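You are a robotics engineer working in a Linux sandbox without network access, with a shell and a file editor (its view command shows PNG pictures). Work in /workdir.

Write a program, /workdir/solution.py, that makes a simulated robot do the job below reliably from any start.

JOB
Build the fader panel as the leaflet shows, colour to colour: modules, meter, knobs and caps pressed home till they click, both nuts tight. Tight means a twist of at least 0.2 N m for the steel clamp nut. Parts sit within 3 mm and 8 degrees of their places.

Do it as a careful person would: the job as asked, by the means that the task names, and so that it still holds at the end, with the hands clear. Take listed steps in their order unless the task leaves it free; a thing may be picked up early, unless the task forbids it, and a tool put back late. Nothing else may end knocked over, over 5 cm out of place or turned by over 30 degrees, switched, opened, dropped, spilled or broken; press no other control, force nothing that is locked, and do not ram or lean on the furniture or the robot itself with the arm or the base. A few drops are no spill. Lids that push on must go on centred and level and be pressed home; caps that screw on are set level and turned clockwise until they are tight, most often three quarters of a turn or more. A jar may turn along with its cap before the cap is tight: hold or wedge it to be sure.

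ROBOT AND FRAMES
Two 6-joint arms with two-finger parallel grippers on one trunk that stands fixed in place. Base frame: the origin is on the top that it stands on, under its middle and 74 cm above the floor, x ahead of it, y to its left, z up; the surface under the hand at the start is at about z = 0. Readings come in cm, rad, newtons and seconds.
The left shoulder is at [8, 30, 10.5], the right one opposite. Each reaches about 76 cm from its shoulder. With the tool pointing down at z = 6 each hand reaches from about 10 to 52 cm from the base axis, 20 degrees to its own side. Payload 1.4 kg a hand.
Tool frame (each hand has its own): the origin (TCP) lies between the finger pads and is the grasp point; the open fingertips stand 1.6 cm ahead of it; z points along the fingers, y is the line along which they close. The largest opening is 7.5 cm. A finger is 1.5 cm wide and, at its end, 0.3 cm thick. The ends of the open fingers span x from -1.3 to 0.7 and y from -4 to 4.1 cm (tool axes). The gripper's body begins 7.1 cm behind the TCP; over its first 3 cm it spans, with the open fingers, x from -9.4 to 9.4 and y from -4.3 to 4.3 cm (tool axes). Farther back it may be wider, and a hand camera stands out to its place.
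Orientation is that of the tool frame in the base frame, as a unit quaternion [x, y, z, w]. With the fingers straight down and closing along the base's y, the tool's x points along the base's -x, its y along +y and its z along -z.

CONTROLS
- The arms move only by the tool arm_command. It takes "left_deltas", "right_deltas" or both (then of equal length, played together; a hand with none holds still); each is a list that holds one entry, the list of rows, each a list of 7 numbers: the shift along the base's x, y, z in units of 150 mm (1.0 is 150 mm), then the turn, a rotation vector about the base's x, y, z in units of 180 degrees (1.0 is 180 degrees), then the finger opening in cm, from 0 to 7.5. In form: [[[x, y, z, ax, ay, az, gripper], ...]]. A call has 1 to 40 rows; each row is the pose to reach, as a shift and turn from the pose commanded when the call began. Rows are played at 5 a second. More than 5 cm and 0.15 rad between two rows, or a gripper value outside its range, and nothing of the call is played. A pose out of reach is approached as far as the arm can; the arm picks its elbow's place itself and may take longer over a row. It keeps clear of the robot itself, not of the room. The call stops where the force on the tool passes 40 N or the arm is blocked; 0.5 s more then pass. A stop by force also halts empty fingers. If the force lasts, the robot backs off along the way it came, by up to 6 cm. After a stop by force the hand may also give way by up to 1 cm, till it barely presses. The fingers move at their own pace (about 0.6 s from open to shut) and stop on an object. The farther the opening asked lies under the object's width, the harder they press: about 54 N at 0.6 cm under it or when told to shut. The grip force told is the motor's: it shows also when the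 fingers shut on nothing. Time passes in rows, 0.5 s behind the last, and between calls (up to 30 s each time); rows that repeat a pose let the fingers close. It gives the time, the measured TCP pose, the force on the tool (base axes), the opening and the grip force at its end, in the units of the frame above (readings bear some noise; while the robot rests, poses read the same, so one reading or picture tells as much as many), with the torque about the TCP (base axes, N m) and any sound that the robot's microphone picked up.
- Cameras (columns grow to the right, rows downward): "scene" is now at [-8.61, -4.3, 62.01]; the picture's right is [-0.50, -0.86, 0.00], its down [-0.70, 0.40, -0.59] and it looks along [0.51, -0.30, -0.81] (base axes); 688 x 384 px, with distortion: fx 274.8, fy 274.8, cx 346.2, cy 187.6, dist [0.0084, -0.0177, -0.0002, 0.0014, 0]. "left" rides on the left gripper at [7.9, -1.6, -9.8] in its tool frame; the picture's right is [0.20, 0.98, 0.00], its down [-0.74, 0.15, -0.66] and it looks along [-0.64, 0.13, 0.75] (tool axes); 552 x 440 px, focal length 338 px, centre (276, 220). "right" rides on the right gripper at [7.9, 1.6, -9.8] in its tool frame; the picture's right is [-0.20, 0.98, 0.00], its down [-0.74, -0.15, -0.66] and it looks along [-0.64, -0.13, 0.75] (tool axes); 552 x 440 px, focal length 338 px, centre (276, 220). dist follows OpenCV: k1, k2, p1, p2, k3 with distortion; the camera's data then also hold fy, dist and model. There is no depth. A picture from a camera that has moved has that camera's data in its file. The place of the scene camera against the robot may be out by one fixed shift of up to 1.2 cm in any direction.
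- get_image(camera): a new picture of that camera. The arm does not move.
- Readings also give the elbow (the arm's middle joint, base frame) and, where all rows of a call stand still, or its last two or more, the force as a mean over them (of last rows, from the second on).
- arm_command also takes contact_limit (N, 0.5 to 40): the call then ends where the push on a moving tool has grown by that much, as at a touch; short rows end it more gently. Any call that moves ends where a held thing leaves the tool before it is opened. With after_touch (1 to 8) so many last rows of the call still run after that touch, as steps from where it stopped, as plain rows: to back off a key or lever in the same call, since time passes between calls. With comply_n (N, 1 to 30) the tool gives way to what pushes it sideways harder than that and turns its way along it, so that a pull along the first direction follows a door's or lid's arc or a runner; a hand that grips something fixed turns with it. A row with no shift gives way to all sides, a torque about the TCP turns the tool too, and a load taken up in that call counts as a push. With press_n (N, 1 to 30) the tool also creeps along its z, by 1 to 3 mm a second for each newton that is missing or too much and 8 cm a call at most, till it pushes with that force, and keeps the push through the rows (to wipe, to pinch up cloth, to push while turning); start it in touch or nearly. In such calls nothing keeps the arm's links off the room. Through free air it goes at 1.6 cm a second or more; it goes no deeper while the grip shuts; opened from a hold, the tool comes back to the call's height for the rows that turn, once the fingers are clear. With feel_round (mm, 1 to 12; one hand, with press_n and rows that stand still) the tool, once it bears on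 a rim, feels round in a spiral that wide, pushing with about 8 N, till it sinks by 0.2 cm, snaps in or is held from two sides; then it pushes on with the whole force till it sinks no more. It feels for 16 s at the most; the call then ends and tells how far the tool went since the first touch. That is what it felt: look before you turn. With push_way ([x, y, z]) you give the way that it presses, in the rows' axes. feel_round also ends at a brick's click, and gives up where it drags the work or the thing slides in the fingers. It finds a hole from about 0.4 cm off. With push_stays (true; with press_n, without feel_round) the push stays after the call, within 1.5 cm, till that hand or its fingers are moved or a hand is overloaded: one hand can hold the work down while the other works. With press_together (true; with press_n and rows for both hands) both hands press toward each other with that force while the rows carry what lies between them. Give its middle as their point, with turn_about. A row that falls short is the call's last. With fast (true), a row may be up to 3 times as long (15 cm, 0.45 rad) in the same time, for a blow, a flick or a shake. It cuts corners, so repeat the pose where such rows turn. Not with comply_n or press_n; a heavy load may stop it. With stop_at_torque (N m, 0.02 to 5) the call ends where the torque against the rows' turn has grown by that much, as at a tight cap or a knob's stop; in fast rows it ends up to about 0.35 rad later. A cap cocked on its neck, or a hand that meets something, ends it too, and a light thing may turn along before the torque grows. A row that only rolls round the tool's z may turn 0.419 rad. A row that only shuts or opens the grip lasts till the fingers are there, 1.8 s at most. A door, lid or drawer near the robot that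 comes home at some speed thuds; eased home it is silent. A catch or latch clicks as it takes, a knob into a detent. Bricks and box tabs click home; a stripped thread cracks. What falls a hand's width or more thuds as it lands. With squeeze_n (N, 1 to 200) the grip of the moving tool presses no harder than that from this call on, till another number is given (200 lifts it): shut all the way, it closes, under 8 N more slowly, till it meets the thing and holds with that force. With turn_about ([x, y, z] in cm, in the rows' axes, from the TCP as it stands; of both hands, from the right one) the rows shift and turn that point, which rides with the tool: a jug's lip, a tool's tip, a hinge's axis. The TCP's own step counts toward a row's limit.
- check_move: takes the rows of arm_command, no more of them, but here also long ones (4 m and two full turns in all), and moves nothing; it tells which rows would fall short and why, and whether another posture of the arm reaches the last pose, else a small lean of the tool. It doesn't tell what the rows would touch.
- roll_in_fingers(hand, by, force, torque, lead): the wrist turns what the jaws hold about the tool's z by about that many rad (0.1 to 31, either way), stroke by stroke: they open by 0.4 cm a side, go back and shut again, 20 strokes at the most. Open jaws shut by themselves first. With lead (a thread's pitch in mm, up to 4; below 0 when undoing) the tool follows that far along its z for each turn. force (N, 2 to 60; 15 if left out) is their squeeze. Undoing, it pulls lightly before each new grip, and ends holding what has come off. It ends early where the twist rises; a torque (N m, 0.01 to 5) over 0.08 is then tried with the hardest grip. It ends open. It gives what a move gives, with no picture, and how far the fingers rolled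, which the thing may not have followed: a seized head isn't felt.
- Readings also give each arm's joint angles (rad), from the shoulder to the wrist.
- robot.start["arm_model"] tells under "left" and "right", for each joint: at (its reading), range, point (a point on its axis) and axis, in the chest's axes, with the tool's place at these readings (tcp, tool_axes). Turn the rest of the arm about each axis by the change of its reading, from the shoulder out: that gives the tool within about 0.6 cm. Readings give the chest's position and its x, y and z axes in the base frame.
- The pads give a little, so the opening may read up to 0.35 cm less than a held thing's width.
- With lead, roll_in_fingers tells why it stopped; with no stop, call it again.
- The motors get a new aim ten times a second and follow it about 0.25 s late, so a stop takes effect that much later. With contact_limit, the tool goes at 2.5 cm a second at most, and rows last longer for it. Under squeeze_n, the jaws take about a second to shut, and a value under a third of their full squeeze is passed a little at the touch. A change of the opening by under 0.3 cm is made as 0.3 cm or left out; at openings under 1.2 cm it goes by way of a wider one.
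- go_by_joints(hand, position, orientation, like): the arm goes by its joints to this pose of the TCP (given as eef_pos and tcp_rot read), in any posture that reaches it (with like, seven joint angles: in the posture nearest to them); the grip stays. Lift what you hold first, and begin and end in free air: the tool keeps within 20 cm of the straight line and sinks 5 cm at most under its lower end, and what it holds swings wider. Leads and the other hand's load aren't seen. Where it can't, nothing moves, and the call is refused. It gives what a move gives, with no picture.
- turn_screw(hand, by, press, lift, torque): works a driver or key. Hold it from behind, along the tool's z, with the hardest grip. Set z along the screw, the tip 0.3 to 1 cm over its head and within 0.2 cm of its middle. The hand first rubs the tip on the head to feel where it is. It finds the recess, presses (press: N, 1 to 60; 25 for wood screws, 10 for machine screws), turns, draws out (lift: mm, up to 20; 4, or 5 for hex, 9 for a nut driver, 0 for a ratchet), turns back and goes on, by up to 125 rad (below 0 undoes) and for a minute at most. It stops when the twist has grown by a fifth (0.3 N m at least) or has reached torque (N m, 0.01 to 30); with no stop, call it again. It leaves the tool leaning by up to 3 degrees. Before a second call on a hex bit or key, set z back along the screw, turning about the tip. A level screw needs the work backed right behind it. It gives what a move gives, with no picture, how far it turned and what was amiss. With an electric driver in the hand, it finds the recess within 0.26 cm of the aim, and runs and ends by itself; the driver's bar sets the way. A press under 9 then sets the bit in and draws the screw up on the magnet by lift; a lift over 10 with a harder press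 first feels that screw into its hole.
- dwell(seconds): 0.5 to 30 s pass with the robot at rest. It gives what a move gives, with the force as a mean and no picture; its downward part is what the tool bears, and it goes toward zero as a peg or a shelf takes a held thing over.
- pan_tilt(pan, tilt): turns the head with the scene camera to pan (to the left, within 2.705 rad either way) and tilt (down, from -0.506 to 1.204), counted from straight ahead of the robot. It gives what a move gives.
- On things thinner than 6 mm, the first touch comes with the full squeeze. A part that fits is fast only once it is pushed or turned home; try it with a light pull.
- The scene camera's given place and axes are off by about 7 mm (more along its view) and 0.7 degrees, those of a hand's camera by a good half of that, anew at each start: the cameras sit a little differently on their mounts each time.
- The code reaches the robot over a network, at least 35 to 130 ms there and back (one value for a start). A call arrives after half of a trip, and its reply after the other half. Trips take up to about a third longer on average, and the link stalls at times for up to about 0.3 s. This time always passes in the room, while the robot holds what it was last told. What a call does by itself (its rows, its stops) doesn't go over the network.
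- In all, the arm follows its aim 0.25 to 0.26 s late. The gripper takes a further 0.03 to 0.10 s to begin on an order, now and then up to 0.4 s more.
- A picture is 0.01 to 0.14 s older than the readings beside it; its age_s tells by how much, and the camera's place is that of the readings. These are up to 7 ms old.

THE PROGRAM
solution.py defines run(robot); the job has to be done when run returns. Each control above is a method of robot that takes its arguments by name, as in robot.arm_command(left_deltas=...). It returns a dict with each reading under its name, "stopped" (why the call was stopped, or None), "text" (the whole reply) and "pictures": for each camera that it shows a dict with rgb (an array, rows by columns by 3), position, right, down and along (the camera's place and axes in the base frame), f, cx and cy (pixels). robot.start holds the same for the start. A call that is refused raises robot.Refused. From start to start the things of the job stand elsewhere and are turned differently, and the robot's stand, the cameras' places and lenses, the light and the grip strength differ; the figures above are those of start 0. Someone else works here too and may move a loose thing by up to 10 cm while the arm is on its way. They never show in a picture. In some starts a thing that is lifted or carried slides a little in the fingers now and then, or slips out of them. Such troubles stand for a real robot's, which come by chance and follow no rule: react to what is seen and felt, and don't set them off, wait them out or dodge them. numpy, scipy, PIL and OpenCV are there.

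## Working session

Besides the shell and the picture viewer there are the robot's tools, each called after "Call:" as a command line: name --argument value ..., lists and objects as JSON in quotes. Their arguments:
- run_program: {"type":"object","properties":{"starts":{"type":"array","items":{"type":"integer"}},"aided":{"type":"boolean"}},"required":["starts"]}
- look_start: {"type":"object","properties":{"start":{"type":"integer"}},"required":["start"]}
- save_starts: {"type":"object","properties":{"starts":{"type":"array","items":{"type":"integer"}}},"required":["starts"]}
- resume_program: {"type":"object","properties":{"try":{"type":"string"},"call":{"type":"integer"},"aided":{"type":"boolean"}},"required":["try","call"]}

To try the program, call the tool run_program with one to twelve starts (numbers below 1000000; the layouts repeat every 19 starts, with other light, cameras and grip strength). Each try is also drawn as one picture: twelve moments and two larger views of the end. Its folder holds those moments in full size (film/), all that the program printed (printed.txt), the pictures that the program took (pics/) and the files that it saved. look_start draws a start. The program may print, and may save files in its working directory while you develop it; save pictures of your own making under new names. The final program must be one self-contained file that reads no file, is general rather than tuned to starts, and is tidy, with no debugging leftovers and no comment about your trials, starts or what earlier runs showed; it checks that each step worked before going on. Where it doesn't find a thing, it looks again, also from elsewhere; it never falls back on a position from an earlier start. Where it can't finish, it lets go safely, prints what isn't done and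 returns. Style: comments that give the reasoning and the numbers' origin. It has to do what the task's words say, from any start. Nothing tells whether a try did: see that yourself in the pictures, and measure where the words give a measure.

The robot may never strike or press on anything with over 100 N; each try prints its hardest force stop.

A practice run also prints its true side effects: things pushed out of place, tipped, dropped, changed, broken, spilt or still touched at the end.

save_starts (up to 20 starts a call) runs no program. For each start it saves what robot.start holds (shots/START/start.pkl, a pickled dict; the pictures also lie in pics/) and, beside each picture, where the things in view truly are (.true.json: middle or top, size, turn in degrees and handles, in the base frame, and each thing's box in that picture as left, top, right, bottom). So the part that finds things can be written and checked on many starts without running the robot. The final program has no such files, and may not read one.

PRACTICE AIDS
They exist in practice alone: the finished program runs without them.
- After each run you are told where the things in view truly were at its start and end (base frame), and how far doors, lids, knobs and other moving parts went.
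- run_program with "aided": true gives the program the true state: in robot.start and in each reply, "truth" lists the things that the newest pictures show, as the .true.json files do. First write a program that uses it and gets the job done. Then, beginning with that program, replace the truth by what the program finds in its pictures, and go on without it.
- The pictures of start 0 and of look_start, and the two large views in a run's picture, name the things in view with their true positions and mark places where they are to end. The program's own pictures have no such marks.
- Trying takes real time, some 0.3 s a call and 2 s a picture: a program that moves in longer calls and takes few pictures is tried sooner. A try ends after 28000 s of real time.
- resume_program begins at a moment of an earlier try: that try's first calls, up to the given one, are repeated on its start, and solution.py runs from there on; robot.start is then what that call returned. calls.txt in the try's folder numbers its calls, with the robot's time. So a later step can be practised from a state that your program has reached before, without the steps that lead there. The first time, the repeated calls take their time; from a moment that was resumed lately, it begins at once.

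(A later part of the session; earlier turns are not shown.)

```bash
cd /workdir; cat src/f_find.py
```

```text
from e_space import *

# ---------------------------------------------------------------------------
# Finding the parts in pictures.
# ---------------------------------------------------------------------------

# Hue as (log R/G, log B/G) less that of the grey table, measured on the parts.
HUES = {"red": (0.93, -0.05), "yellow": (0.21, -1.09), "green": (-0.61, -0.43), "blue": (-0.39, 0.55)}
BOARD_HUE = np.array([-0.17, 0.22])
# The share of each hue that other things have too: the board's wooden edge and its blue top.
DULL = {"red": 0.15, "yellow": 0.3, "green": 0.1, "blue": 0.4}
BLOCKS = 1.8  # the bar is laid out on two little blocks
LEVELS = (0.0, MAT, BLOCKS, DECK, PANEL)  # on which things come to lie


class Thing:
    """A part and where it is. doubt (about 0 to 1) tells how badly pictures and model agreed."""

    def __init__(self, kind, colour, T, flat=True):
        self.kind, self.colour, self.pose, self.flat = kind, colour, T, flat
        self.level = min(LEVELS, key=lambda z: abs(z - apply(T, kind.corners)[:, 2].min()))
        self.shape = kind.shapes[colour]
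        self.doubt, self.seated = 0.0, False
        self.views = []

    def __str__(self):
        return f"{self.colour} {self.kind.name}" if self.colour else self.kind.name

    @property
    def middle(self):
        return apply(self.pose, self.kind.middle)

    @property
    def solids(self):
        return [solid.moved(self.pose) for solid in self.shape.solids]

    def copy(self):
        other = Thing(self.kind, self.colour, self.pose, self.flat)
        other.level = self.level
        return other

    def rested(self):
        """The pose without the little tilt and lift that a fit leaves."""
        up, T = self.pose[2, :3], self.pose
        if self.flat and (self.kind.small or self.upright):
            exact = np.eye(3)[np.argmax(np.abs(up))] * np.sign(up)
            if self.kind.turns == 24 and abs(up[2]) < 0.7:
                exact = unit(up * (1, 1, 0))
            R = T[:3, :3] @ rotation(np.cross(exact, up))
            T = pose(self.middle - R @ self.kind.middle, R)
        lift = apply(T, self.kind.corners)[:, 2].min() - self.level
        return shifted(T, -lift * EZ) if self.kind.small or abs(lift) < 0.35 else T

    @property
    def upright(self):
        return self.pose[2, 2] > 0.9

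    @property
    def sure(self):
        """Which way a lying cap points shows only when it is seen from two sides."""
        if self.kind not in CAPS or self.upright and self.flat and self.doubt < 0.25:
            return True
        sights = [view.camera[:3, 3] - self.middle for view in self.views]
        sights = [sight for sight in sights if np.linalg.norm(sight) < 28]
        return any(angle_between(a, b) > 0.7 for a in sights for b in sights)


def chroma(rgb):
    logs = np.log(rgb + 4)
    return logs[..., ::2] - logs[..., 1:2]


def tint(picture, colour, window=np.s_[:, :]):
    """For each pixel, from 0 for the background to 1 for the colour of a part."""
    hue = np.array(HUES[colour], np.float32)
    c = (chroma(picture.soft[window]) - picture.cast.astype(np.float32)) / (hue @ hue)
    along, across = c @ hue, np.abs(c @ (hue[::-1] * np.float32((1, -1))))
    return np.clip((np.minimum(along, 3 * (along - 2 * across)) - DULL[colour]) / (0.85 - DULL[colour]), 0, 1)


def blobs(mask, least, most=np.inf):
    """(centre, area, outline) in pixels of the mask's patches, their holes filled."""
    found = []
    for contour in cv2.findContours(mask.astype(np.uint8), cv2.RETR_CCOMP, cv2.CHAIN_APPROX_SIMPLE)[0]:
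        area = -cv2.contourArea(contour, oriented=True)
        if area >= 0 and least <= area + 2 * np.sqrt(area) + 1 <= most:
            hull = cv2.convexHull(contour)
            m = cv2.moments(hull)
            centre = np.array([m["m10"], m["m01"]]) / m["m00"] if m["m00"] else hull[:, 0].mean(axis=0)
            found.append((centre, area + 2 * np.sqrt(area) + 1, hull[:, 0].astype(float)))
    return found


def spots(picture, sign, least, most):
    """Middles of compact patches of least to most cm2, lighter (sign 1) or darker than all round them."""
    grey, found = picture.soft.mean(axis=2), []
    for level in np.geomspace(max(8, grey.min()), grey.max(), 18)[1:-1]:
        for centre, area, hull in blobs(sign * grey > sign * level, 3 + 25 * least, 1000 * most):
            size = area * (np.linalg.norm(picture.on_level(centre, 2) - picture.camera[:3, 3]) / picture.focal[0]) ** 2
            if least < size < most and np.ptp(hull, axis=0).max() < 2.2 * np.sqrt(area):
                found.append(centre)
    # A true spot stands out at more than one level.
    kept = []
    for centre in found:
        near = [c for c in found if np.abs(c - centre).max() < 3]
        if len(near) > 1 and not any(np.abs(c - centre).max() < 4 for c in kept):
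            kept.append(np.mean(near, axis=0))
    return kept


def agreement(picture, shape, poses):
    """A quick, rough measure of how well each of many poses puts the shape on edges."""
    some = np.flatnonzero(shape.face1.any(axis=1))
    some = some[np.unique(np.linspace(0, len(some) - 1, 150).astype(int))]
    T = inverse(picture.camera) @ poses
    R = T[:, :3, :3].transpose(0, 2, 1)
    point = shape.point[some] @ R + T[:, None, :3, 3]
    seen = np.minimum((shape.face1[some] @ R * point).sum(2), (shape.face2[some] @ R * point).sum(2)) < 0
    uv = picture.project(point)
    u, v = np.moveaxis(unit(picture.project(point + 0.01 * shape.along[some] @ R) - uv), 2, 0)
    cos, sin = np.moveaxis(picture.sample(uv, picture.edge_field), 2, 0)
    weight = seen * picture.inside(uv) * shape.weight[some]
    return (weight * (cos * (v * v - u * u) - sin * 2 * u * v - 0.2)).sum(1)


def misfit(picture, thing, T):
    """The area (cm2) in which the picture's colour belies that the thing is at T."""
    centre = apply(T, thing.kind.mark)
    scale = apply(inverse(picture.camera), centre)[2] / picture.focal[0]
    low = np.maximum(picture.pixel(centre) - 1.9 / scale, 0).astype(int)
    high = np.maximum(picture.pixel(centre) + 1.9 / scale, low + 2).astype(int)
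    window = np.s_[low[1]:high[1], low[0]:high[0]]
    seen, light = tint(picture, thing.colour, window), picture.soft[window].max(axis=2)
    if seen.size == 0 or seen.max() < 0.5:
        return 3.0
    eye = apply(inverse(T), picture.camera[:3, 3])[2]
    coats = sorted(thing.shape.paint, key=lambda coat: -abs(coat[0][:, 2].mean() - eye))
    canvas = np.zeros((3 * seen.shape[0], 3 * seen.shape[1]), np.uint8)
    for corners, coat in coats:
        hull = cv2.convexHull(np.rint((picture.pixel(apply(T, corners)) - low) * 48 + 16).astype(np.int32))
        cv2.fillConvexPoly(canvas, hull, 255 * (coat == thing.colour), cv2.LINE_8, 4)
    drawn = cv2.GaussianBlur(cv2.resize(canvas, seen.shape[::-1], interpolation=cv2.INTER_AREA) / 255, (0, 0), 1.1)
    # A face in shadow may lose its colour, and blur spreads the white of a mark.
    lit = np.clip(light / np.percentile(light[seen >= 0.5], 85), 0.3, 1) ** 2
    wrong = np.maximum(seen - drawn - 0.3, 0) + lit * np.maximum(drawn - cv2.dilate(seen, None) - 0.2, 0)
    return float(wrong.sum() * scale ** 2 / 0.7)


def patches(picture, colour, known=()):
    """Blobs of a colour, less those of the known (corners, colour) pairs."""
    mask = (tint(picture, colour) > 0.5).astype(np.uint8)
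    margin = 0.35 * np.array(list(itertools.product((-1, 1), repeat=3)))
    for corners, coat in known:
        local = apply(inverse(picture.camera), (corners[:, None] + margin).reshape(-1, 3))
        if coat == colour and local[:, 2].min() > 2:
            cv2.fillConvexPoly(mask, cv2.convexHull(picture.project(local).astype(np.int32)), 0)
    # The white line across a fader cap must not cut its blob in two.
    size = 2 * int(0.17 * picture.focal[0] / picture.camera[2, 3]) + 5
    mask = cv2.morphologyEx(cv2.morphologyEx(mask, cv2.MORPH_OPEN, np.ones((2, 2))), cv2.MORPH_CLOSE,
                            cv2.getStructuringElement(cv2.MORPH_ELLIPSE, (size, size)))
    return blobs(mask, 15)


def find_console(picture):
    """The console's pose from a picture of the scene camera, or None. Any blob may be one of its colour tabs."""
    picture.cast = np.median(chroma(picture.soft[picture.height // 3::4, ::4]), axis=(0, 1))
    turns, guesses = turned(np.eye(3), 120), []
    for colour in COLOURS:
        for centre, _, _ in blobs(tint(picture, colour) > 0.4, 12, 400):
            poses = pose(picture.on_level(centre, DECK) - turns @ (-9.4, BAY_Y[colour], DECK), turns)
            score = agreement(picture, CONSOLE, poses)
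            guesses.append((score.max(), poses[np.argmax(score)]))
    back, fits = inverse(picture.camera), []
    for _, T in sorted(guesses, key=lambda guess: -guess[0])[:6]:
        fits.append(Fit(picture, CONSOLE, back @ T, spread(back @ T, 0.7, np.array([0.7, 0.7, 2.5]) * DEG)))
    best = max(fits, key=lambda fit: fit.support * (fit.count > 100), default=None)
    if best is None or best.support < 0.4:
        return None
    T = picture.camera @ best.T
    return flat_pose(*picture.on_level(picture.pixel(apply(T, DECK * EZ)), DECK)[:2], 0, yaw_of(T))


class Bench:
    """The table with all that is known to be on it."""

    GRID = np.array([(x, y, 0) for x in np.arange(-33, 24, 2.5) for y in np.arange(-50, 52, 2.5)], float)
    AROUND = np.array([(0, 0, 0), EX, EY, -EX, -EY])
    TUMBLED = Rotation.random(700, random_state=0).as_matrix()

    def __init__(self, console):
        self.console, self.room = console, room_solids(console)
        self.frame = CONSOLE.moved(console)
        self.things, self.leads, self.casts = [], [], {}
        self.built = CONSOLE  # with the parts that are home, in the console's frame
        self.blocks, self.last_seen = [], {}
        cells = apply(console, self.GRID)
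        cells[:, 2] = self.ground(cells) + 1
        self.cells = cells[np.all([s.clearance(cells) > 0.5 for s in self.room[2:] + self.frame.solids], axis=0)]

    def solids(self, but=None):
        return self.frame.solids + self.blocks + [s for t in self.things if t is not but for s in t.solids]

    def seat(self, thing, T):
        """Notes that a thing is home, or with None that it isn't after all."""
        self.things = [t for t in self.things if t is not thing] + [thing] * (T is not None)
        thing.pose, thing.seated, thing.views = T, T is not None, []
        back = inverse(self.console)
        self.built = Shape.joined([CONSOLE] + [t.shape.moved(back @ t.pose) for t in self.things if t.seated])

    def ground(self, points):
        """The height of table or board under points."""
        x, y, _ = np.moveaxis(apply(inverse(self.console), points), -1, 0)
        return MAT * ((x > BOARD[0]) & (x < BOARD[1]) & (y > BOARD[2]) & (y < BOARD[3]))

    def levels(self, picture, pixel, height):
        """The surfaces on which a thing may lie if this pixel shows a point that far above it."""
        found = [z for z in (0.0, MAT) if z in self.ground(picture.on_level(pixel, z + height) + 0.8 * self.AROUND)]
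        for z in (DECK, PANEL):
            x, y, _ = apply(inverse(self.console), picture.on_level(pixel, z + height))
            if abs(x) < 10.5 and abs(y + 3) < 14.5:
                found.append(z)
        return found

    def balance(self, picture):
        """Takes the picture's colour cast from the bare table and board."""
        points = apply(self.console, self.GRID)
        points[:, 2] = self.ground(points)
        points = points[picture.shows(points + 0.3 * EZ, self.room[2:] + self.solids())]
        if len(points) > 12:
            hues = chroma(picture.sample(picture.pixel(points)[None])[0])
            self.casts[picture.name] = np.median(hues - np.outer(points[:, 2] / MAT, BOARD_HUE), axis=0)
        picture.cast = self.casts.get(picture.name, np.zeros(2))

    def screens(self, picture, but=None):
        """The known solids, in the camera's frame."""
        back = inverse(picture.camera)
        return [solid.moved(back) for solid in self.room[1:2] + self.solids(but)]

    def judge(self, picture, thing, screens, shift=0.3, twist=8 * DEG):
        """Fits a thing to a picture, which sets its pose and doubt; False if too little of it is in view."""
        back, sight = inverse(picture.camera), thing.middle - picture.camera[:3, 3]
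        distance, tilt = np.linalg.norm(sight), (0.5 if thing.flat else 12) * DEG
        height = max(0.12 if thing.flat else 0.2, 0.006 * distance)
        covariance = spread(back @ pose(thing.middle), (shift, shift, height), (tilt, tilt, twist))
        fit = Fit(picture, thing.shape, back @ thing.rested(), covariance, screens)
        if fit.count < max(15, 0.35 * len(Edges(picture, thing.shape, fit.T, anywhere=True))):
            return False
        thing.pose, thing.fit = thing.kind.plain(picture.camera @ fit.T), fit
        # Of two that fit alike, the more usual way of lying is to win.
        rarity = 0.2 if not thing.flat else 0 if thing.upright else 0.06 if thing.pose[2, 2] > -0.5 else 0.18
        thing.doubt = 1 - fit.support + 0.01 * fit.strain ** 2 + rarity
        if thing.kind in CAPS:
            thing.doubt += misfit(picture, thing, thing.pose) - 0.4 * (1 - fit.support)
        if distance > 22:
            # From afar, the level that it lies on tells more about its distance than its size does.
            sunk = thing.pose[2, 3] - thing.rested()[2, 3]
            thing.pose = shifted(thing.pose, -sight * sunk / min(sight[2], -0.3 * distance))
        if thing.kind.small and thing.level <= MAT:
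            thing.doubt += min(0.3, 0.5 * self.absurdity(thing))
        return True

    def absurdity(self, thing):
        """By how much (cm), beyond the usual error, a small part is in the board or lacks its support."""
        board = self.room[1]
        if thing.level == MAT:
            beyond = board.clearance(thing.middle * (1, 1, 0))
            return max(0.0, beyond - 0.2) + 0.3 * (not thing.flat)
        gap_ = board.clearance(apply(thing.pose, thing.shape.point)).min()
        return max(0.0, -gap_ - 0.2) + max(0.0, gap_ - 0.4) * (not thing.flat)

    def identify(self, picture, pixel, kinds, colour, screens):
        """Things, the likeliest first, whose mark the pixel may show: upright, lying or leaning."""
        found = []
        for stage, enough in enumerate((0.22, 0.3, 0)):
            for kind in kinds:
                steps = 48 if kind.small else 180
                groups = ([turned(np.eye(3), 1 if kind.turns == 24 else steps)],
                          [turned(R, steps) for R in kind.rests[1:]], [self.TUMBLED] * kind.small)[stage]
                for turns in groups:
                    for T in self.guesses(picture, pixel, kind, colour, turns, 1 + (stage > 0)):
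                        thing = Thing(kind, colour, T, flat=stage < 2)
                        if self.judge(picture, thing, screens, 0.2, (5 if kind.small else 2) * DEG):
                            found.append(thing)
            found.sort(key=lambda t: t.doubt)
            if found and found[0].doubt < enough:
                break
        return found

    def guesses(self, picture, pixel, kind, colour, turns, count):
        """The best few poses with one of these rotations, on each surface that may be meant."""
        heights = -((kind.corners - kind.mark) @ turns[:, 2].T).min(axis=0)
        # A blob's middle is not quite the mark.
        jitter = np.r_[[(0, 0, 0)], 0.3 * turned(np.eye(3), 6)[:, 0]][:7 if len(turns) < 100 else 1]
        for level in [BLOCKS] * (kind is BAR) + self.levels(picture, pixel, heights.mean()):
            origins = picture.on_level(pixel, level + heights) - turns @ kind.mark
            poses = pose(origins + jitter[:, None], turns).reshape(-1, 4, 4)
            score = agreement(picture, kind.shapes[colour], poses)
            for _ in range(count):
                if score.max() > -np.inf:
                    best = poses[np.argmax(score)]
                    score[poses[:, :3, 2] @ best[:3, 2] > 0.8] = -np.inf
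                    yield best

    # -- Keeping track --------------------------------------------------------

    def all_of(self, kind, colour=None):
        return sorted((t for t in self.things if t.kind is kind and t.colour == colour), key=lambda t: t.doubt)

    def forget(self, thing):
        self.things.remove(thing)
        self.last_seen[thing.kind, thing.colour] = thing.middle

    def loose(self):
        return [thing for thing in self.things if not thing.seated]

    def clear_view(self, picture, points, but=None, far=48):
        """Whether points on the table are near and in plain sight."""
        return (np.linalg.norm(points[0] - picture.camera[:3, 3]) < far
                and picture.shows(points, self.room[1:] + self.solids(but)).all())

    def notice(self, picture):
        """Brings what is known up to date with a picture."""
        self.balance(picture)
        self.leads = [lead for lead in self.leads if not self.clear_view(picture, lead[0] + 1.5 * self.AROUND, far=25)]
        for thing in [t for t in self.things if not t.seated and t.kind not in CAPS]:
            self.check(picture, thing)
        for colour in COLOURS:
            if not self.all_of(MODULE, colour):
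                self.seek(picture, [centre for centre, _, _ in patches(picture, colour, self.frame.paint)], MODULE, colour)
        if not self.all_of(METER):
            self.seek(picture, spots(picture, 1, 8, 35), METER)
        enough = self.all_of(BAR) and sum(nut.doubt < 0.25 for nut in self.all_of(NUT)) >= 2
        dots = [] if enough else spots(picture, -1, 0.08, 0.6)
        if not self.all_of(BAR):
            self.seek(picture, dots, BAR)
        for colour in COLOURS:
            self.notice_caps(picture, colour)
        self.seek(picture, dots, NUT)
        # Two things can't be in one place. A cap's colour is better proof than a nut's edges.
        kept = []
        for thing in sorted(self.things, key=lambda t: (t.kind.small, t.kind is NUT, picture not in t.views, t.doubt)):
            if thing.seated or not any(np.linalg.norm(thing.middle - t.middle) < (1.9 if thing.kind is NUT else 1.15)
                                       or min(s.clearance(thing.middle) for s in t.solids) < 0 for t in kept):
                kept.append(thing)
        self.things = kept

    def check(self, picture, thing):
        """Follows a known thing, or forgets it if the picture shows that it is gone."""
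        core = apply(thing.pose, (thing.kind.middle + thing.kind.mark) / 2)
        if np.linalg.norm(core - picture.camera[:3, 3]) > 42 or not picture.inside(picture.pixel(core), -60):
            return
        trial = thing.copy()
        if self.judge(picture, trial, self.screens(picture, thing), 0.35, (8 if thing.kind.small else 1.5) * DEG):
            if trial.doubt < 0.4:
                thing.pose, thing.doubt, thing.fit = trial.pose, trial.doubt, trial.fit
                thing.views = [picture]
            elif (thing.kind.small or trial.doubt > thing.kind.limit + 0.1) and self.clear_view(picture, core[None] + EZ, thing):
                self.forget(thing)

    def seek(self, picture, pixels, kind, colour=None):
        """Adds the things of a kind whose mark is at one of the pixels."""
        for pixel in pixels:
            point = picture.on_level(pixel, kind.mark[2])
            if not self.clear_view(picture, point[None] + 0.3 * EZ):
                continue
            found = self.identify(picture, pixel, [kind], colour, self.screens(picture))
            if not found or found[0].doubt > kind.limit + 0.1:
                continue
            thing = found[0]
            near = np.linalg.norm(point - picture.camera[:3, 3]) < 25
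            if thing.doubt > (kind.limit - 0.07 if near else 0.33):
                self.leads += [(thing.middle, colour or kind)] * (not near)
                continue
            thing.views = [picture]
            self.things.append(thing)
            if kind is not NUT:
                # Its markings may have been taken for small parts before.
                self.things = [t for t in self.things if t.seated or not t.kind.small or not t.views
                               or t.views[0].shows(t.middle[None], thing.solids)[0]]
                return

    def notice_caps(self, picture, colour):
        known = self.frame.paint + [(apply(t.pose, corners), coat) for t in self.things
                                    if t.seated or t.kind is MODULE for corners, coat in t.shape.paint]
        loose = [t for t in self.things if t.kind in CAPS and t.colour == colour and not t.seated]
        for centre, area, outline in patches(picture, colour, known):
            point = picture.on_level(centre, 1.5)
            scale = apply(inverse(picture.camera), point)[2] / picture.focal[0]
            old = next((t for t in loose if np.linalg.norm(picture.pixel(t.middle) - centre) * scale < 1.3), None)
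            if old:
                loose.remove(old)
            if not 0.3 < area * scale ** 2 < 16 or not picture.shows(point[None], self.room[2:], 0.3)[0]:
                continue
            rim = picture.on_level(outline + 3 * unit(outline - centre), 2.5)
            whole = picture.shows(rim, self.room[2:]).all() and scale * picture.focal[0] < 45
            if not (whole and self.weigh(picture, centre, colour, old)) and not old and scale * picture.focal[0] < 60:
                self.leads.append((point, colour))
        for thing in loose:
            if self.clear_view(picture, thing.middle + 0.7 * EZ + 0.8 * self.AROUND, thing, 40):
                self.forget(thing)

    def weigh(self, picture, pixel, colour, old):
        """Decides what cap a blob is, by this picture and the earlier ones of it."""
        screens = self.screens(picture, old)
        found, views = [], [picture]
        if old:
            trial = old.copy()
            if self.judge(picture, trial, screens, 0.35):
                found = [trial]
                views += old.views[:2] if np.linalg.norm(trial.middle - old.middle) < 0.9 else []
        if not (found and old.sure and found[0].doubt < 0.25):
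            found = sorted(found + self.identify(picture, pixel, CAPS, colour, screens), key=lambda t: t.doubt)[:5]
            for thing in found:
                doubts, weights = [thing.doubt], [np.linalg.norm(thing.middle - picture.camera[:3, 3]) ** -2]
                for view in views[1:]:
                    trial = thing.copy()
                    doubts.append(min(0.8, trial.doubt) if self.judge(view, trial, self.screens(view, old)) else 0.5)
                    weights.append(np.linalg.norm(thing.middle - view.camera[:3, 3]) ** -2)
                thing.doubt = np.average(doubts, weights=weights)
        best = min(found, key=lambda t: t.doubt, default=None)
        if best is None or best.doubt > best.kind.limit:
            return False
        if old:
            old.__dict__.update(best.__dict__)
        else:
            self.things.append(best)
        (old or best).views = views
        return True
```

```bash
cd /workdir; cat src/h_look.py
```

```text
from g_grasp import *
from base import say  # DEV

# ---------------------------------------------------------------------------
# Getting about and looking round.
# ---------------------------------------------------------------------------


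class Trouble(Exception):
    """A step went wrong in a way that a new try may mend."""


class Load:
    """A thing in the fingers. hold is its pose in the tool's frame."""

    def __init__(self, thing, hold, width):
        self.thing, self.width = thing, width
        # The pads centre it and turn its nearest axis along the way they close.
        across = hold[1, :3]
        k = np.argmax(np.abs(across))
        R = hold[:3, :3] if thing.kind.turns == 24 and k < 2 else (
            rotation(np.cross(hold[:3, k] * np.sign(across[k]), EY)) @ hold[:3, :3])
        self.point = min((grip[0] for grip in thing.kind.grips), key=lambda p: np.linalg.norm(apply(hold, p)))
        self.hold = pose(apply(hold, self.point) * (1, 0, 1) - R @ self.point, R)
        self.expect(self.hold, (0.25, 0.04, 0.15), (0.7, 2.5, 0.7))

    def expect(self, hold, shift, degrees):
        self.usual, self.scatter = hold, spread(pose(apply(hold, self.point)), shift, np.array(degrees) * DEG)

    @property
    def points(self):
        return apply(self.hold, self.thing.kind.points)

    def see(self, picture, mount):
        """Measures the hold. False if the thing isn't seen in the fingers."""
        back = inverse(mount)
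        fit = best_fit(picture, self.thing.shape, back @ self.usual, carried(back, self.scatter), tries=2)
        if fit.support < 0.6 or fit.strain > 3.5:
            # It may have slid or swung between the pads.
            wide = spread(back @ pose(apply(self.hold, self.point)), (0.5, 0.06, 0.4), np.array([2, 12, 2]) * DEG)
            other = best_fit(picture, self.thing.shape, back @ self.hold, wide)
            if other.support > fit.support + 0.05:
                fit = other
                self.expect(mount @ fit.T, (0.3, 0.05, 0.3), (1, 4, 1))
        self.support = fit.support
        if fit.support > 0.4:
            self.hold = mount @ fit.T
        return fit.support > 0.4


class Scout:
    """Both arms, the bench, and all that it takes to know where things are."""

    # Half a module's length round each thing may be in the way after someone has moved it,
    # so long ways keep above the tallest of them.
    CLUTTER = box_solid((-100, -150, 0), (150, 150, MAT + 4.2))

    def __init__(self, robot):
        self.robot = robot
        self.arms = [Arm(robot, hand) for hand in ("left", "right")]
        self.random = np.random.default_rng(0)
        self.bench, self.planner, self.views = None, None, {}

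    # -- Moving ---------------------------------------------------------------

    def obstacles(self, arm):
        other = next(a for a in self.arms if a is not arm)
        studs = box_solid((-10.2, -17.2, 0), (10.2, 11.2, STUD_TOP)).moved(self.bench.console)
        return Obstacles(self.bench.room + self.bench.solids() + arm_solids(other) + [self.CLUTTER, studs])

    def verify(self, arm):
        """Raises Trouble if the last move was stopped or the load has gone."""
        if arm.load and arm.opening < arm.load.width - 0.6:
            self.lose(arm)
        if arm.reply["stopped"]:
            raise Trouble(f"the {arm.hand} arm was stopped: {arm.reply['stopped']}")

    def lose(self, arm):
        thing, arm.load = arm.load.thing, None
        self.bench.leads.append((arm.tool[:3, 3] * (1, 1, 0) + MAT * EZ, thing.colour or thing.kind))
        raise Trouble(f"the {thing} has left the fingers")

    def travel(self, arm, q):
        """Takes an arm to joint readings by a free way, after the other one has made room."""
        for other in self.arms:
            if other is not arm and not other.parked:
                self.park(other)
        self.drive(arm, q)

    def drive(self, arm, q):
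        load = arm.load.points if arm.load else np.zeros((0, 3))
        path = plan_way(arm, q, self.obstacles(arm), load)
        if path is None:
            raise Trouble(f"no free way for the {arm.hand} arm")
        arm.parked = False
        arm.follow(path)
        self.verify(arm)

    def glide(self, arm, *goals):
        """Moves the tool along straight lines."""
        path, origin = [], arm.tool
        for goal in goals:
            part, origin = arm.line(goal, origin=origin), goal
            if part is None:
                raise Trouble(f"beyond the {arm.hand} arm's reach")
            path += part
        arm.follow(path)
        self.verify(arm)

    def rise(self, arm, height):
        arm.follow([raised(arm, arm.here, h) for h in np.linspace(0, height, int(height) + 2)[1:]])
        self.verify(arm)

    def park(self, arm):
        """Folds an arm high on its own side, as far out as the wall allows."""
        outward, obstacles = np.sign(arm.chain.foot[1]) * arm.chain.sign[0], self.obstacles(arm)
        for heading in (50, 35, 20, 5):
            q = np.array([outward * heading * DEG, -0.11, 1.87, 1.38, np.pi / 2, 0])
            if obstacles.room(arm, q, OPEN) >= 3:
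                break
        self.drive(arm, q)
        arm.parked = True

    # -- Taking pictures ------------------------------------------------------

    def look(self, arm, pressing=False):
        """A picture of the hand's camera, placed by the console where that is in view."""
        model, bench = arm.model, self.bench
        model.drift = np.eye(4)
        picture = arm.picture()
        if arm.load:
            picture.shows_load = arm.load.see(picture, model.mount)
            picture.blockers += [s.moved(inverse(model.mount) @ arm.load.hold) for s in arm.load.thing.shape.solids]
        T, covariance = model.prior(picture.state, bench.console)
        if pressing:
            # The joints give behind their encoders.
            covariance = covariance + spread(inverse(model.mount), 0.35, 1.0 * DEG)
        screens = [solid.moved(inverse(picture.camera)) for thing in bench.loose() for solid in thing.solids]
        fit = best_fit(picture, bench.built, T, covariance, screens, tries=6 if len(model.sightings) < 8 else 2)
        picture.anchored = fit.support > 0.6 and fit.count > 60
        if picture.anchored:
            miss = gap(picture.camera @ inverse(model.mount), bench.console @ inverse(model.mount @ fit.T))  # DEV
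            say('   look', arm.hand, round(fit.support, 2), fit.count, round(fit.strain, 1), miss[:3], miss[3:] / DEG, *(('load', round(arm.load.support, 2), apply(arm.load.hold, arm.load.point), gap(arm.load.usual, arm.load.hold)[3:] / DEG) if arm.load else ()))  # DEV
            if not pressing:
                model.learn(picture.state, bench.console, fit)
            picture.camera = bench.console @ inverse(fit.T)
            model.drift = picture.camera @ inverse(arm.tool @ model.mount)
        else:  # DEV
            say('   look', arm.hand, 'free', round(fit.support, 2), fit.count, *(('load', round(arm.load.support, 2), apply(arm.load.hold, arm.load.point), gap(arm.load.usual, arm.load.hold)[3:] / DEG) if arm.load else ()))  # DEV
        return picture

    def study(self, arm):
        picture = self.look(arm)
        self.bench.notice(picture)
        return picture

    def locate_console(self):
        """Finds the console with the scene camera, turning the head if it has to."""
        data, (pan, tilt) = self.robot.start["pictures"]["scene"], self.robot.start["head pan, tilt"]
        for turn_by in (0, 0, 0.4, -0.4, 0.8):
            console = find_console(Picture(data))
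            if console is not None:
                self.bench = Bench(console)
                self.planner = Planner(self.bench, self.arms)
                return
            self.robot.pan_tilt(pan=pan + turn_by, tilt=tilt)
            data = self.robot.get_image(camera="scene")["pictures"]["scene"]
        raise Trouble("the console isn't in sight")

    def aimed_at(self, arm, point, distances, count):
        """Random readings with which the camera looks at a point from such a distance; the sight lines."""
        yaw, tilt, distance = self.random.uniform((-np.pi, -0.25, distances[0]), (np.pi, 0.5, distances[1]), (count, 3)).T
        R = Rotation.from_euler("ZY", np.c_[yaw, -tilt]).as_matrix() @ DOWN
        sight = R @ arm.model.mount[:3, 2] * distance[:, None]
        q = arm.model.rough_readings(pose(point - sight - R @ arm.model.mount[:3, 3], R))
        good = arm.chain.leeway(q) > 0.07
        return q[good], sight[good]

    def see_fingers(self, arm):
        """The fingers show how the camera sits on the hand."""
        picture = arm.picture()
        picture.blockers = []
        fit = best_fit(picture, finger_shape(arm.hand, arm.opening), *arm.model.prior(None, np.eye(4)))
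        say('   fingers', arm.opening, round(fit.support, 2))  # DEV
        if fit.support > 0.5:
            arm.model.learn(None, np.eye(4), fit)

    def calibrate(self, arm):
        """Looks at the console from the postures that tell most about the arm's errors."""
        console, model, obstacles = self.bench.console, arm.model, self.obstacles(arm)
        self.see_fingers(arm)
        views = []
        for distances in ((19, 30), (25, 45)):
            if len(views) < 30:
                readings, sights = self.aimed_at(arm, apply(console, (0, -2, DECK)), distances, 300)
                views += [(q, np.linalg.norm(sight)) for q, sight in zip(readings[:70], sights)
                          if obstacles.room(arm, q, OPEN) > 1.5]

        def gain(view):
            q, distance = view
            _, J, scatter = model.expect((q, np.sign(q - arm.q)), console)
            learnt = np.linalg.slogdet(np.eye(6) + np.linalg.solve(scatter * (distance / 20) ** 2, J @ model.covariance @ J.T))[1]
            # The first view is a plain one that shows the whole console.
            return learnt - (3 * abs(q[5]) + abs(distance - 27) if not done else 0)

        done = 0
        for _ in range(min(12, len(views))):
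            q, _ = views.pop(int(np.argmax([gain(view) for view in views])))
            arm.grip = (OPEN, 5, 3, 1.8, OPEN)[done]
            try:
                self.travel(arm, q)
            except Trouble:
                continue
            if self.look(arm).anchored:
                model.drift, done = np.eye(4), done + 1
                if done == 5:
                    say('calibrated', arm.hand, gap(model.design, model.mount)[:3], model.value[:6] / DEG, model.value[6:9])  # DEV
                    return
                if done > 1:
                    self.see_fingers(arm)
        raise Trouble(f"the {arm.hand} camera doesn't find the console")

    def overviews(self, arm):
        """Postures high over the table, each with the cells of the bench's grid that it shows well."""
        if arm not in self.views:
            cells, obstacles, lens = self.bench.cells, self.obstacles(arm), arm.picture()
            screens, views = self.bench.room[2:] + self.bench.frame.solids, []
            # The hand points down, more or less, at any heading and roll.
            for q in self.random.uniform([-1.8, -0.4, 0.8, 0.9, 1.0, -1.95], [1.8, 0.7, 2.1, 1.48, 2.15, 1.95], (1200, 6)):
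                T = arm.model.tool(q)
                if len(views) < 350 and 9 < T[2, 3] < 30 and T[2, 2] < -0.6 and obstacles.room(arm, q, OPEN) > 2:
                    lens.camera = T @ arm.model.mount
                    sight = cells - lens.camera[:3, 3]
                    distance = np.linalg.norm(sight, axis=1)
                    shown = (distance < 43) & (-sight[:, 2] > 0.6 * distance) & lens.inside(lens.pixel(cells), 18)
                    shown[shown] = lens.shows(cells[shown], screens, 0.5)
                    views.append((q, shown))
            self.views[arm] = views
        return self.views[arm]

    def sweep(self, arm, interest, least, until=lambda: False):
        """Takes the overviews that show most of the interesting cells, whose interest then fades."""
        views = self.overviews(arm)
        for _ in range(10):
            worth = [interest @ shown - 2 * np.abs(q - arm.q).max() for q, shown in views]
            q, shown = views[int(np.argmax(worth))]
            if until() or (interest * (interest > 0.2)) @ shown < least:
                return
            del views[int(np.argmax(worth))]
            arm.grip = OPEN
            try:
                self.travel(arm, q)
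            except Trouble:
                continue
            self.study(arm)
            interest[shown] *= 0.1

    def survey(self):
        self.locate_console()
        bench = self.bench
        for arm in self.arms:
            self.park(arm)
        interest = np.ones(len(bench.cells))
        for arm in self.arms:
            self.calibrate(arm)
            # Each arm's errors tell a little about where the robot truly stands against the console.
            base = sum(a.model.value[Calibration.FOOT][:2] for a in self.arms) * 0.4
            bench.room = room_solids(bench.console, flat_pose(*base, 0))
            share = np.where(bench.cells[:, 1] * arm.chain.foot[1] > 0, 1, 0.15 if arm is self.arms[0] else 1)
            mine = interest * share
            self.sweep(arm, mine, 5)
            interest = mine / share
        for thing in bench.all_of(BAR):
            bench.blocks = [box_solid((-1.3, -11, -BLOCKS), (1.3, 11, -0.1)).moved(thing.rested())]
        say('survey', [(str(t), t.middle.round(1).tolist(), round(t.doubt, 2)) for t in bench.things])  # DEV

    def inspect(self, point, earlier=()):
        """Looks at a point from near, and from another side than the earlier pictures did."""
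        options = []
        for arm in self.arms:
            readings, sights = self.aimed_at(arm, point, (16, 34), 600)
            costs = 0.25 * np.linalg.norm(sights, axis=1) + 0.3 * np.abs(readings - arm.q).max(axis=1) + arm.parked
            for picture in earlier:
                costs += 6 * np.maximum(unit(sights) @ unit(point - picture.camera[:3, 3]) - 0.6, 0)
            options += [(cost, arm, q, sight) for cost, q, sight in zip(costs, readings, sights)]
        screens = Obstacles(self.bench.room[1:] + [s for s in self.bench.solids() if s.clearance(point) > 0.7])
        obstacles = {arm: self.obstacles(arm) for arm in self.arms}
        for _, arm, q, sight in sorted(options, key=lambda option: option[0])[:200]:
            line = point + 0.5 * EZ - np.linspace(0.05, 0.8, 25)[:, None] * sight
            if screens.clearance(line) > 0.3 and obstacles[arm].room(arm, q, OPEN) > 0.5:
                arm.grip = OPEN
                self.travel(arm, q)
                return self.study(arm)
        raise Trouble("no view of that place")

    def find(self, kind, colour):
        """A loose part of this kind: known already, or looked for where there are signs of it, then everywhere."""
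        bench, tried = self.bench, []

        def known():
            return [thing for thing in bench.all_of(kind, colour) if not thing.seated]

        for search in range(3):
            for _ in range(8):
                if known():
                    return known()[0]
                # A cap of that colour may have been taken for another kind.
                signs = [(t.middle, t.views) for t in bench.loose() if t.kind in CAPS and t.colour == colour
                         and kind in CAPS and (not t.sure or t.doubt > 0.3 or len(bench.all_of(t.kind, colour)) > 1)]
                signs = [(point, []) for point, what in bench.leads[::-1] if what in (kind, colour or kind)
                         and all(np.linalg.norm((point - t.middle)[:2]) > 2.5 for t in bench.things)] + signs
                signs = [s for s in signs if sum(np.linalg.norm(s[0] - point) < 3 for point in tried) < 2]
                if not signs:
                    break
                point, views = signs[0]
                tried.append(point)
                say(' inspect', point)  # DEV
                try:
                    self.inspect(point, views)
                except Trouble:
                    tried.append(point)
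            # Who moves a thing leaves it within 10 cm.
            last = bench.last_seen.get((kind, colour))
            near = np.ones(len(bench.cells)) if last is None or search else (
                np.linalg.norm((bench.cells - last)[:, :2], axis=1) < 14) * 3.0
            say(' sweep', search, last)  # DEV
            for arm in sorted(self.arms, key=lambda a: np.linalg.norm(near @ bench.cells / near.sum() - a.chain.foot)):
                self.sweep(arm, near, 4, known)
        if known():
            return known()[0]
        raise Trouble(f"the {colour + ' ' if colour else ''}{kind.name} is nowhere to be seen")
```

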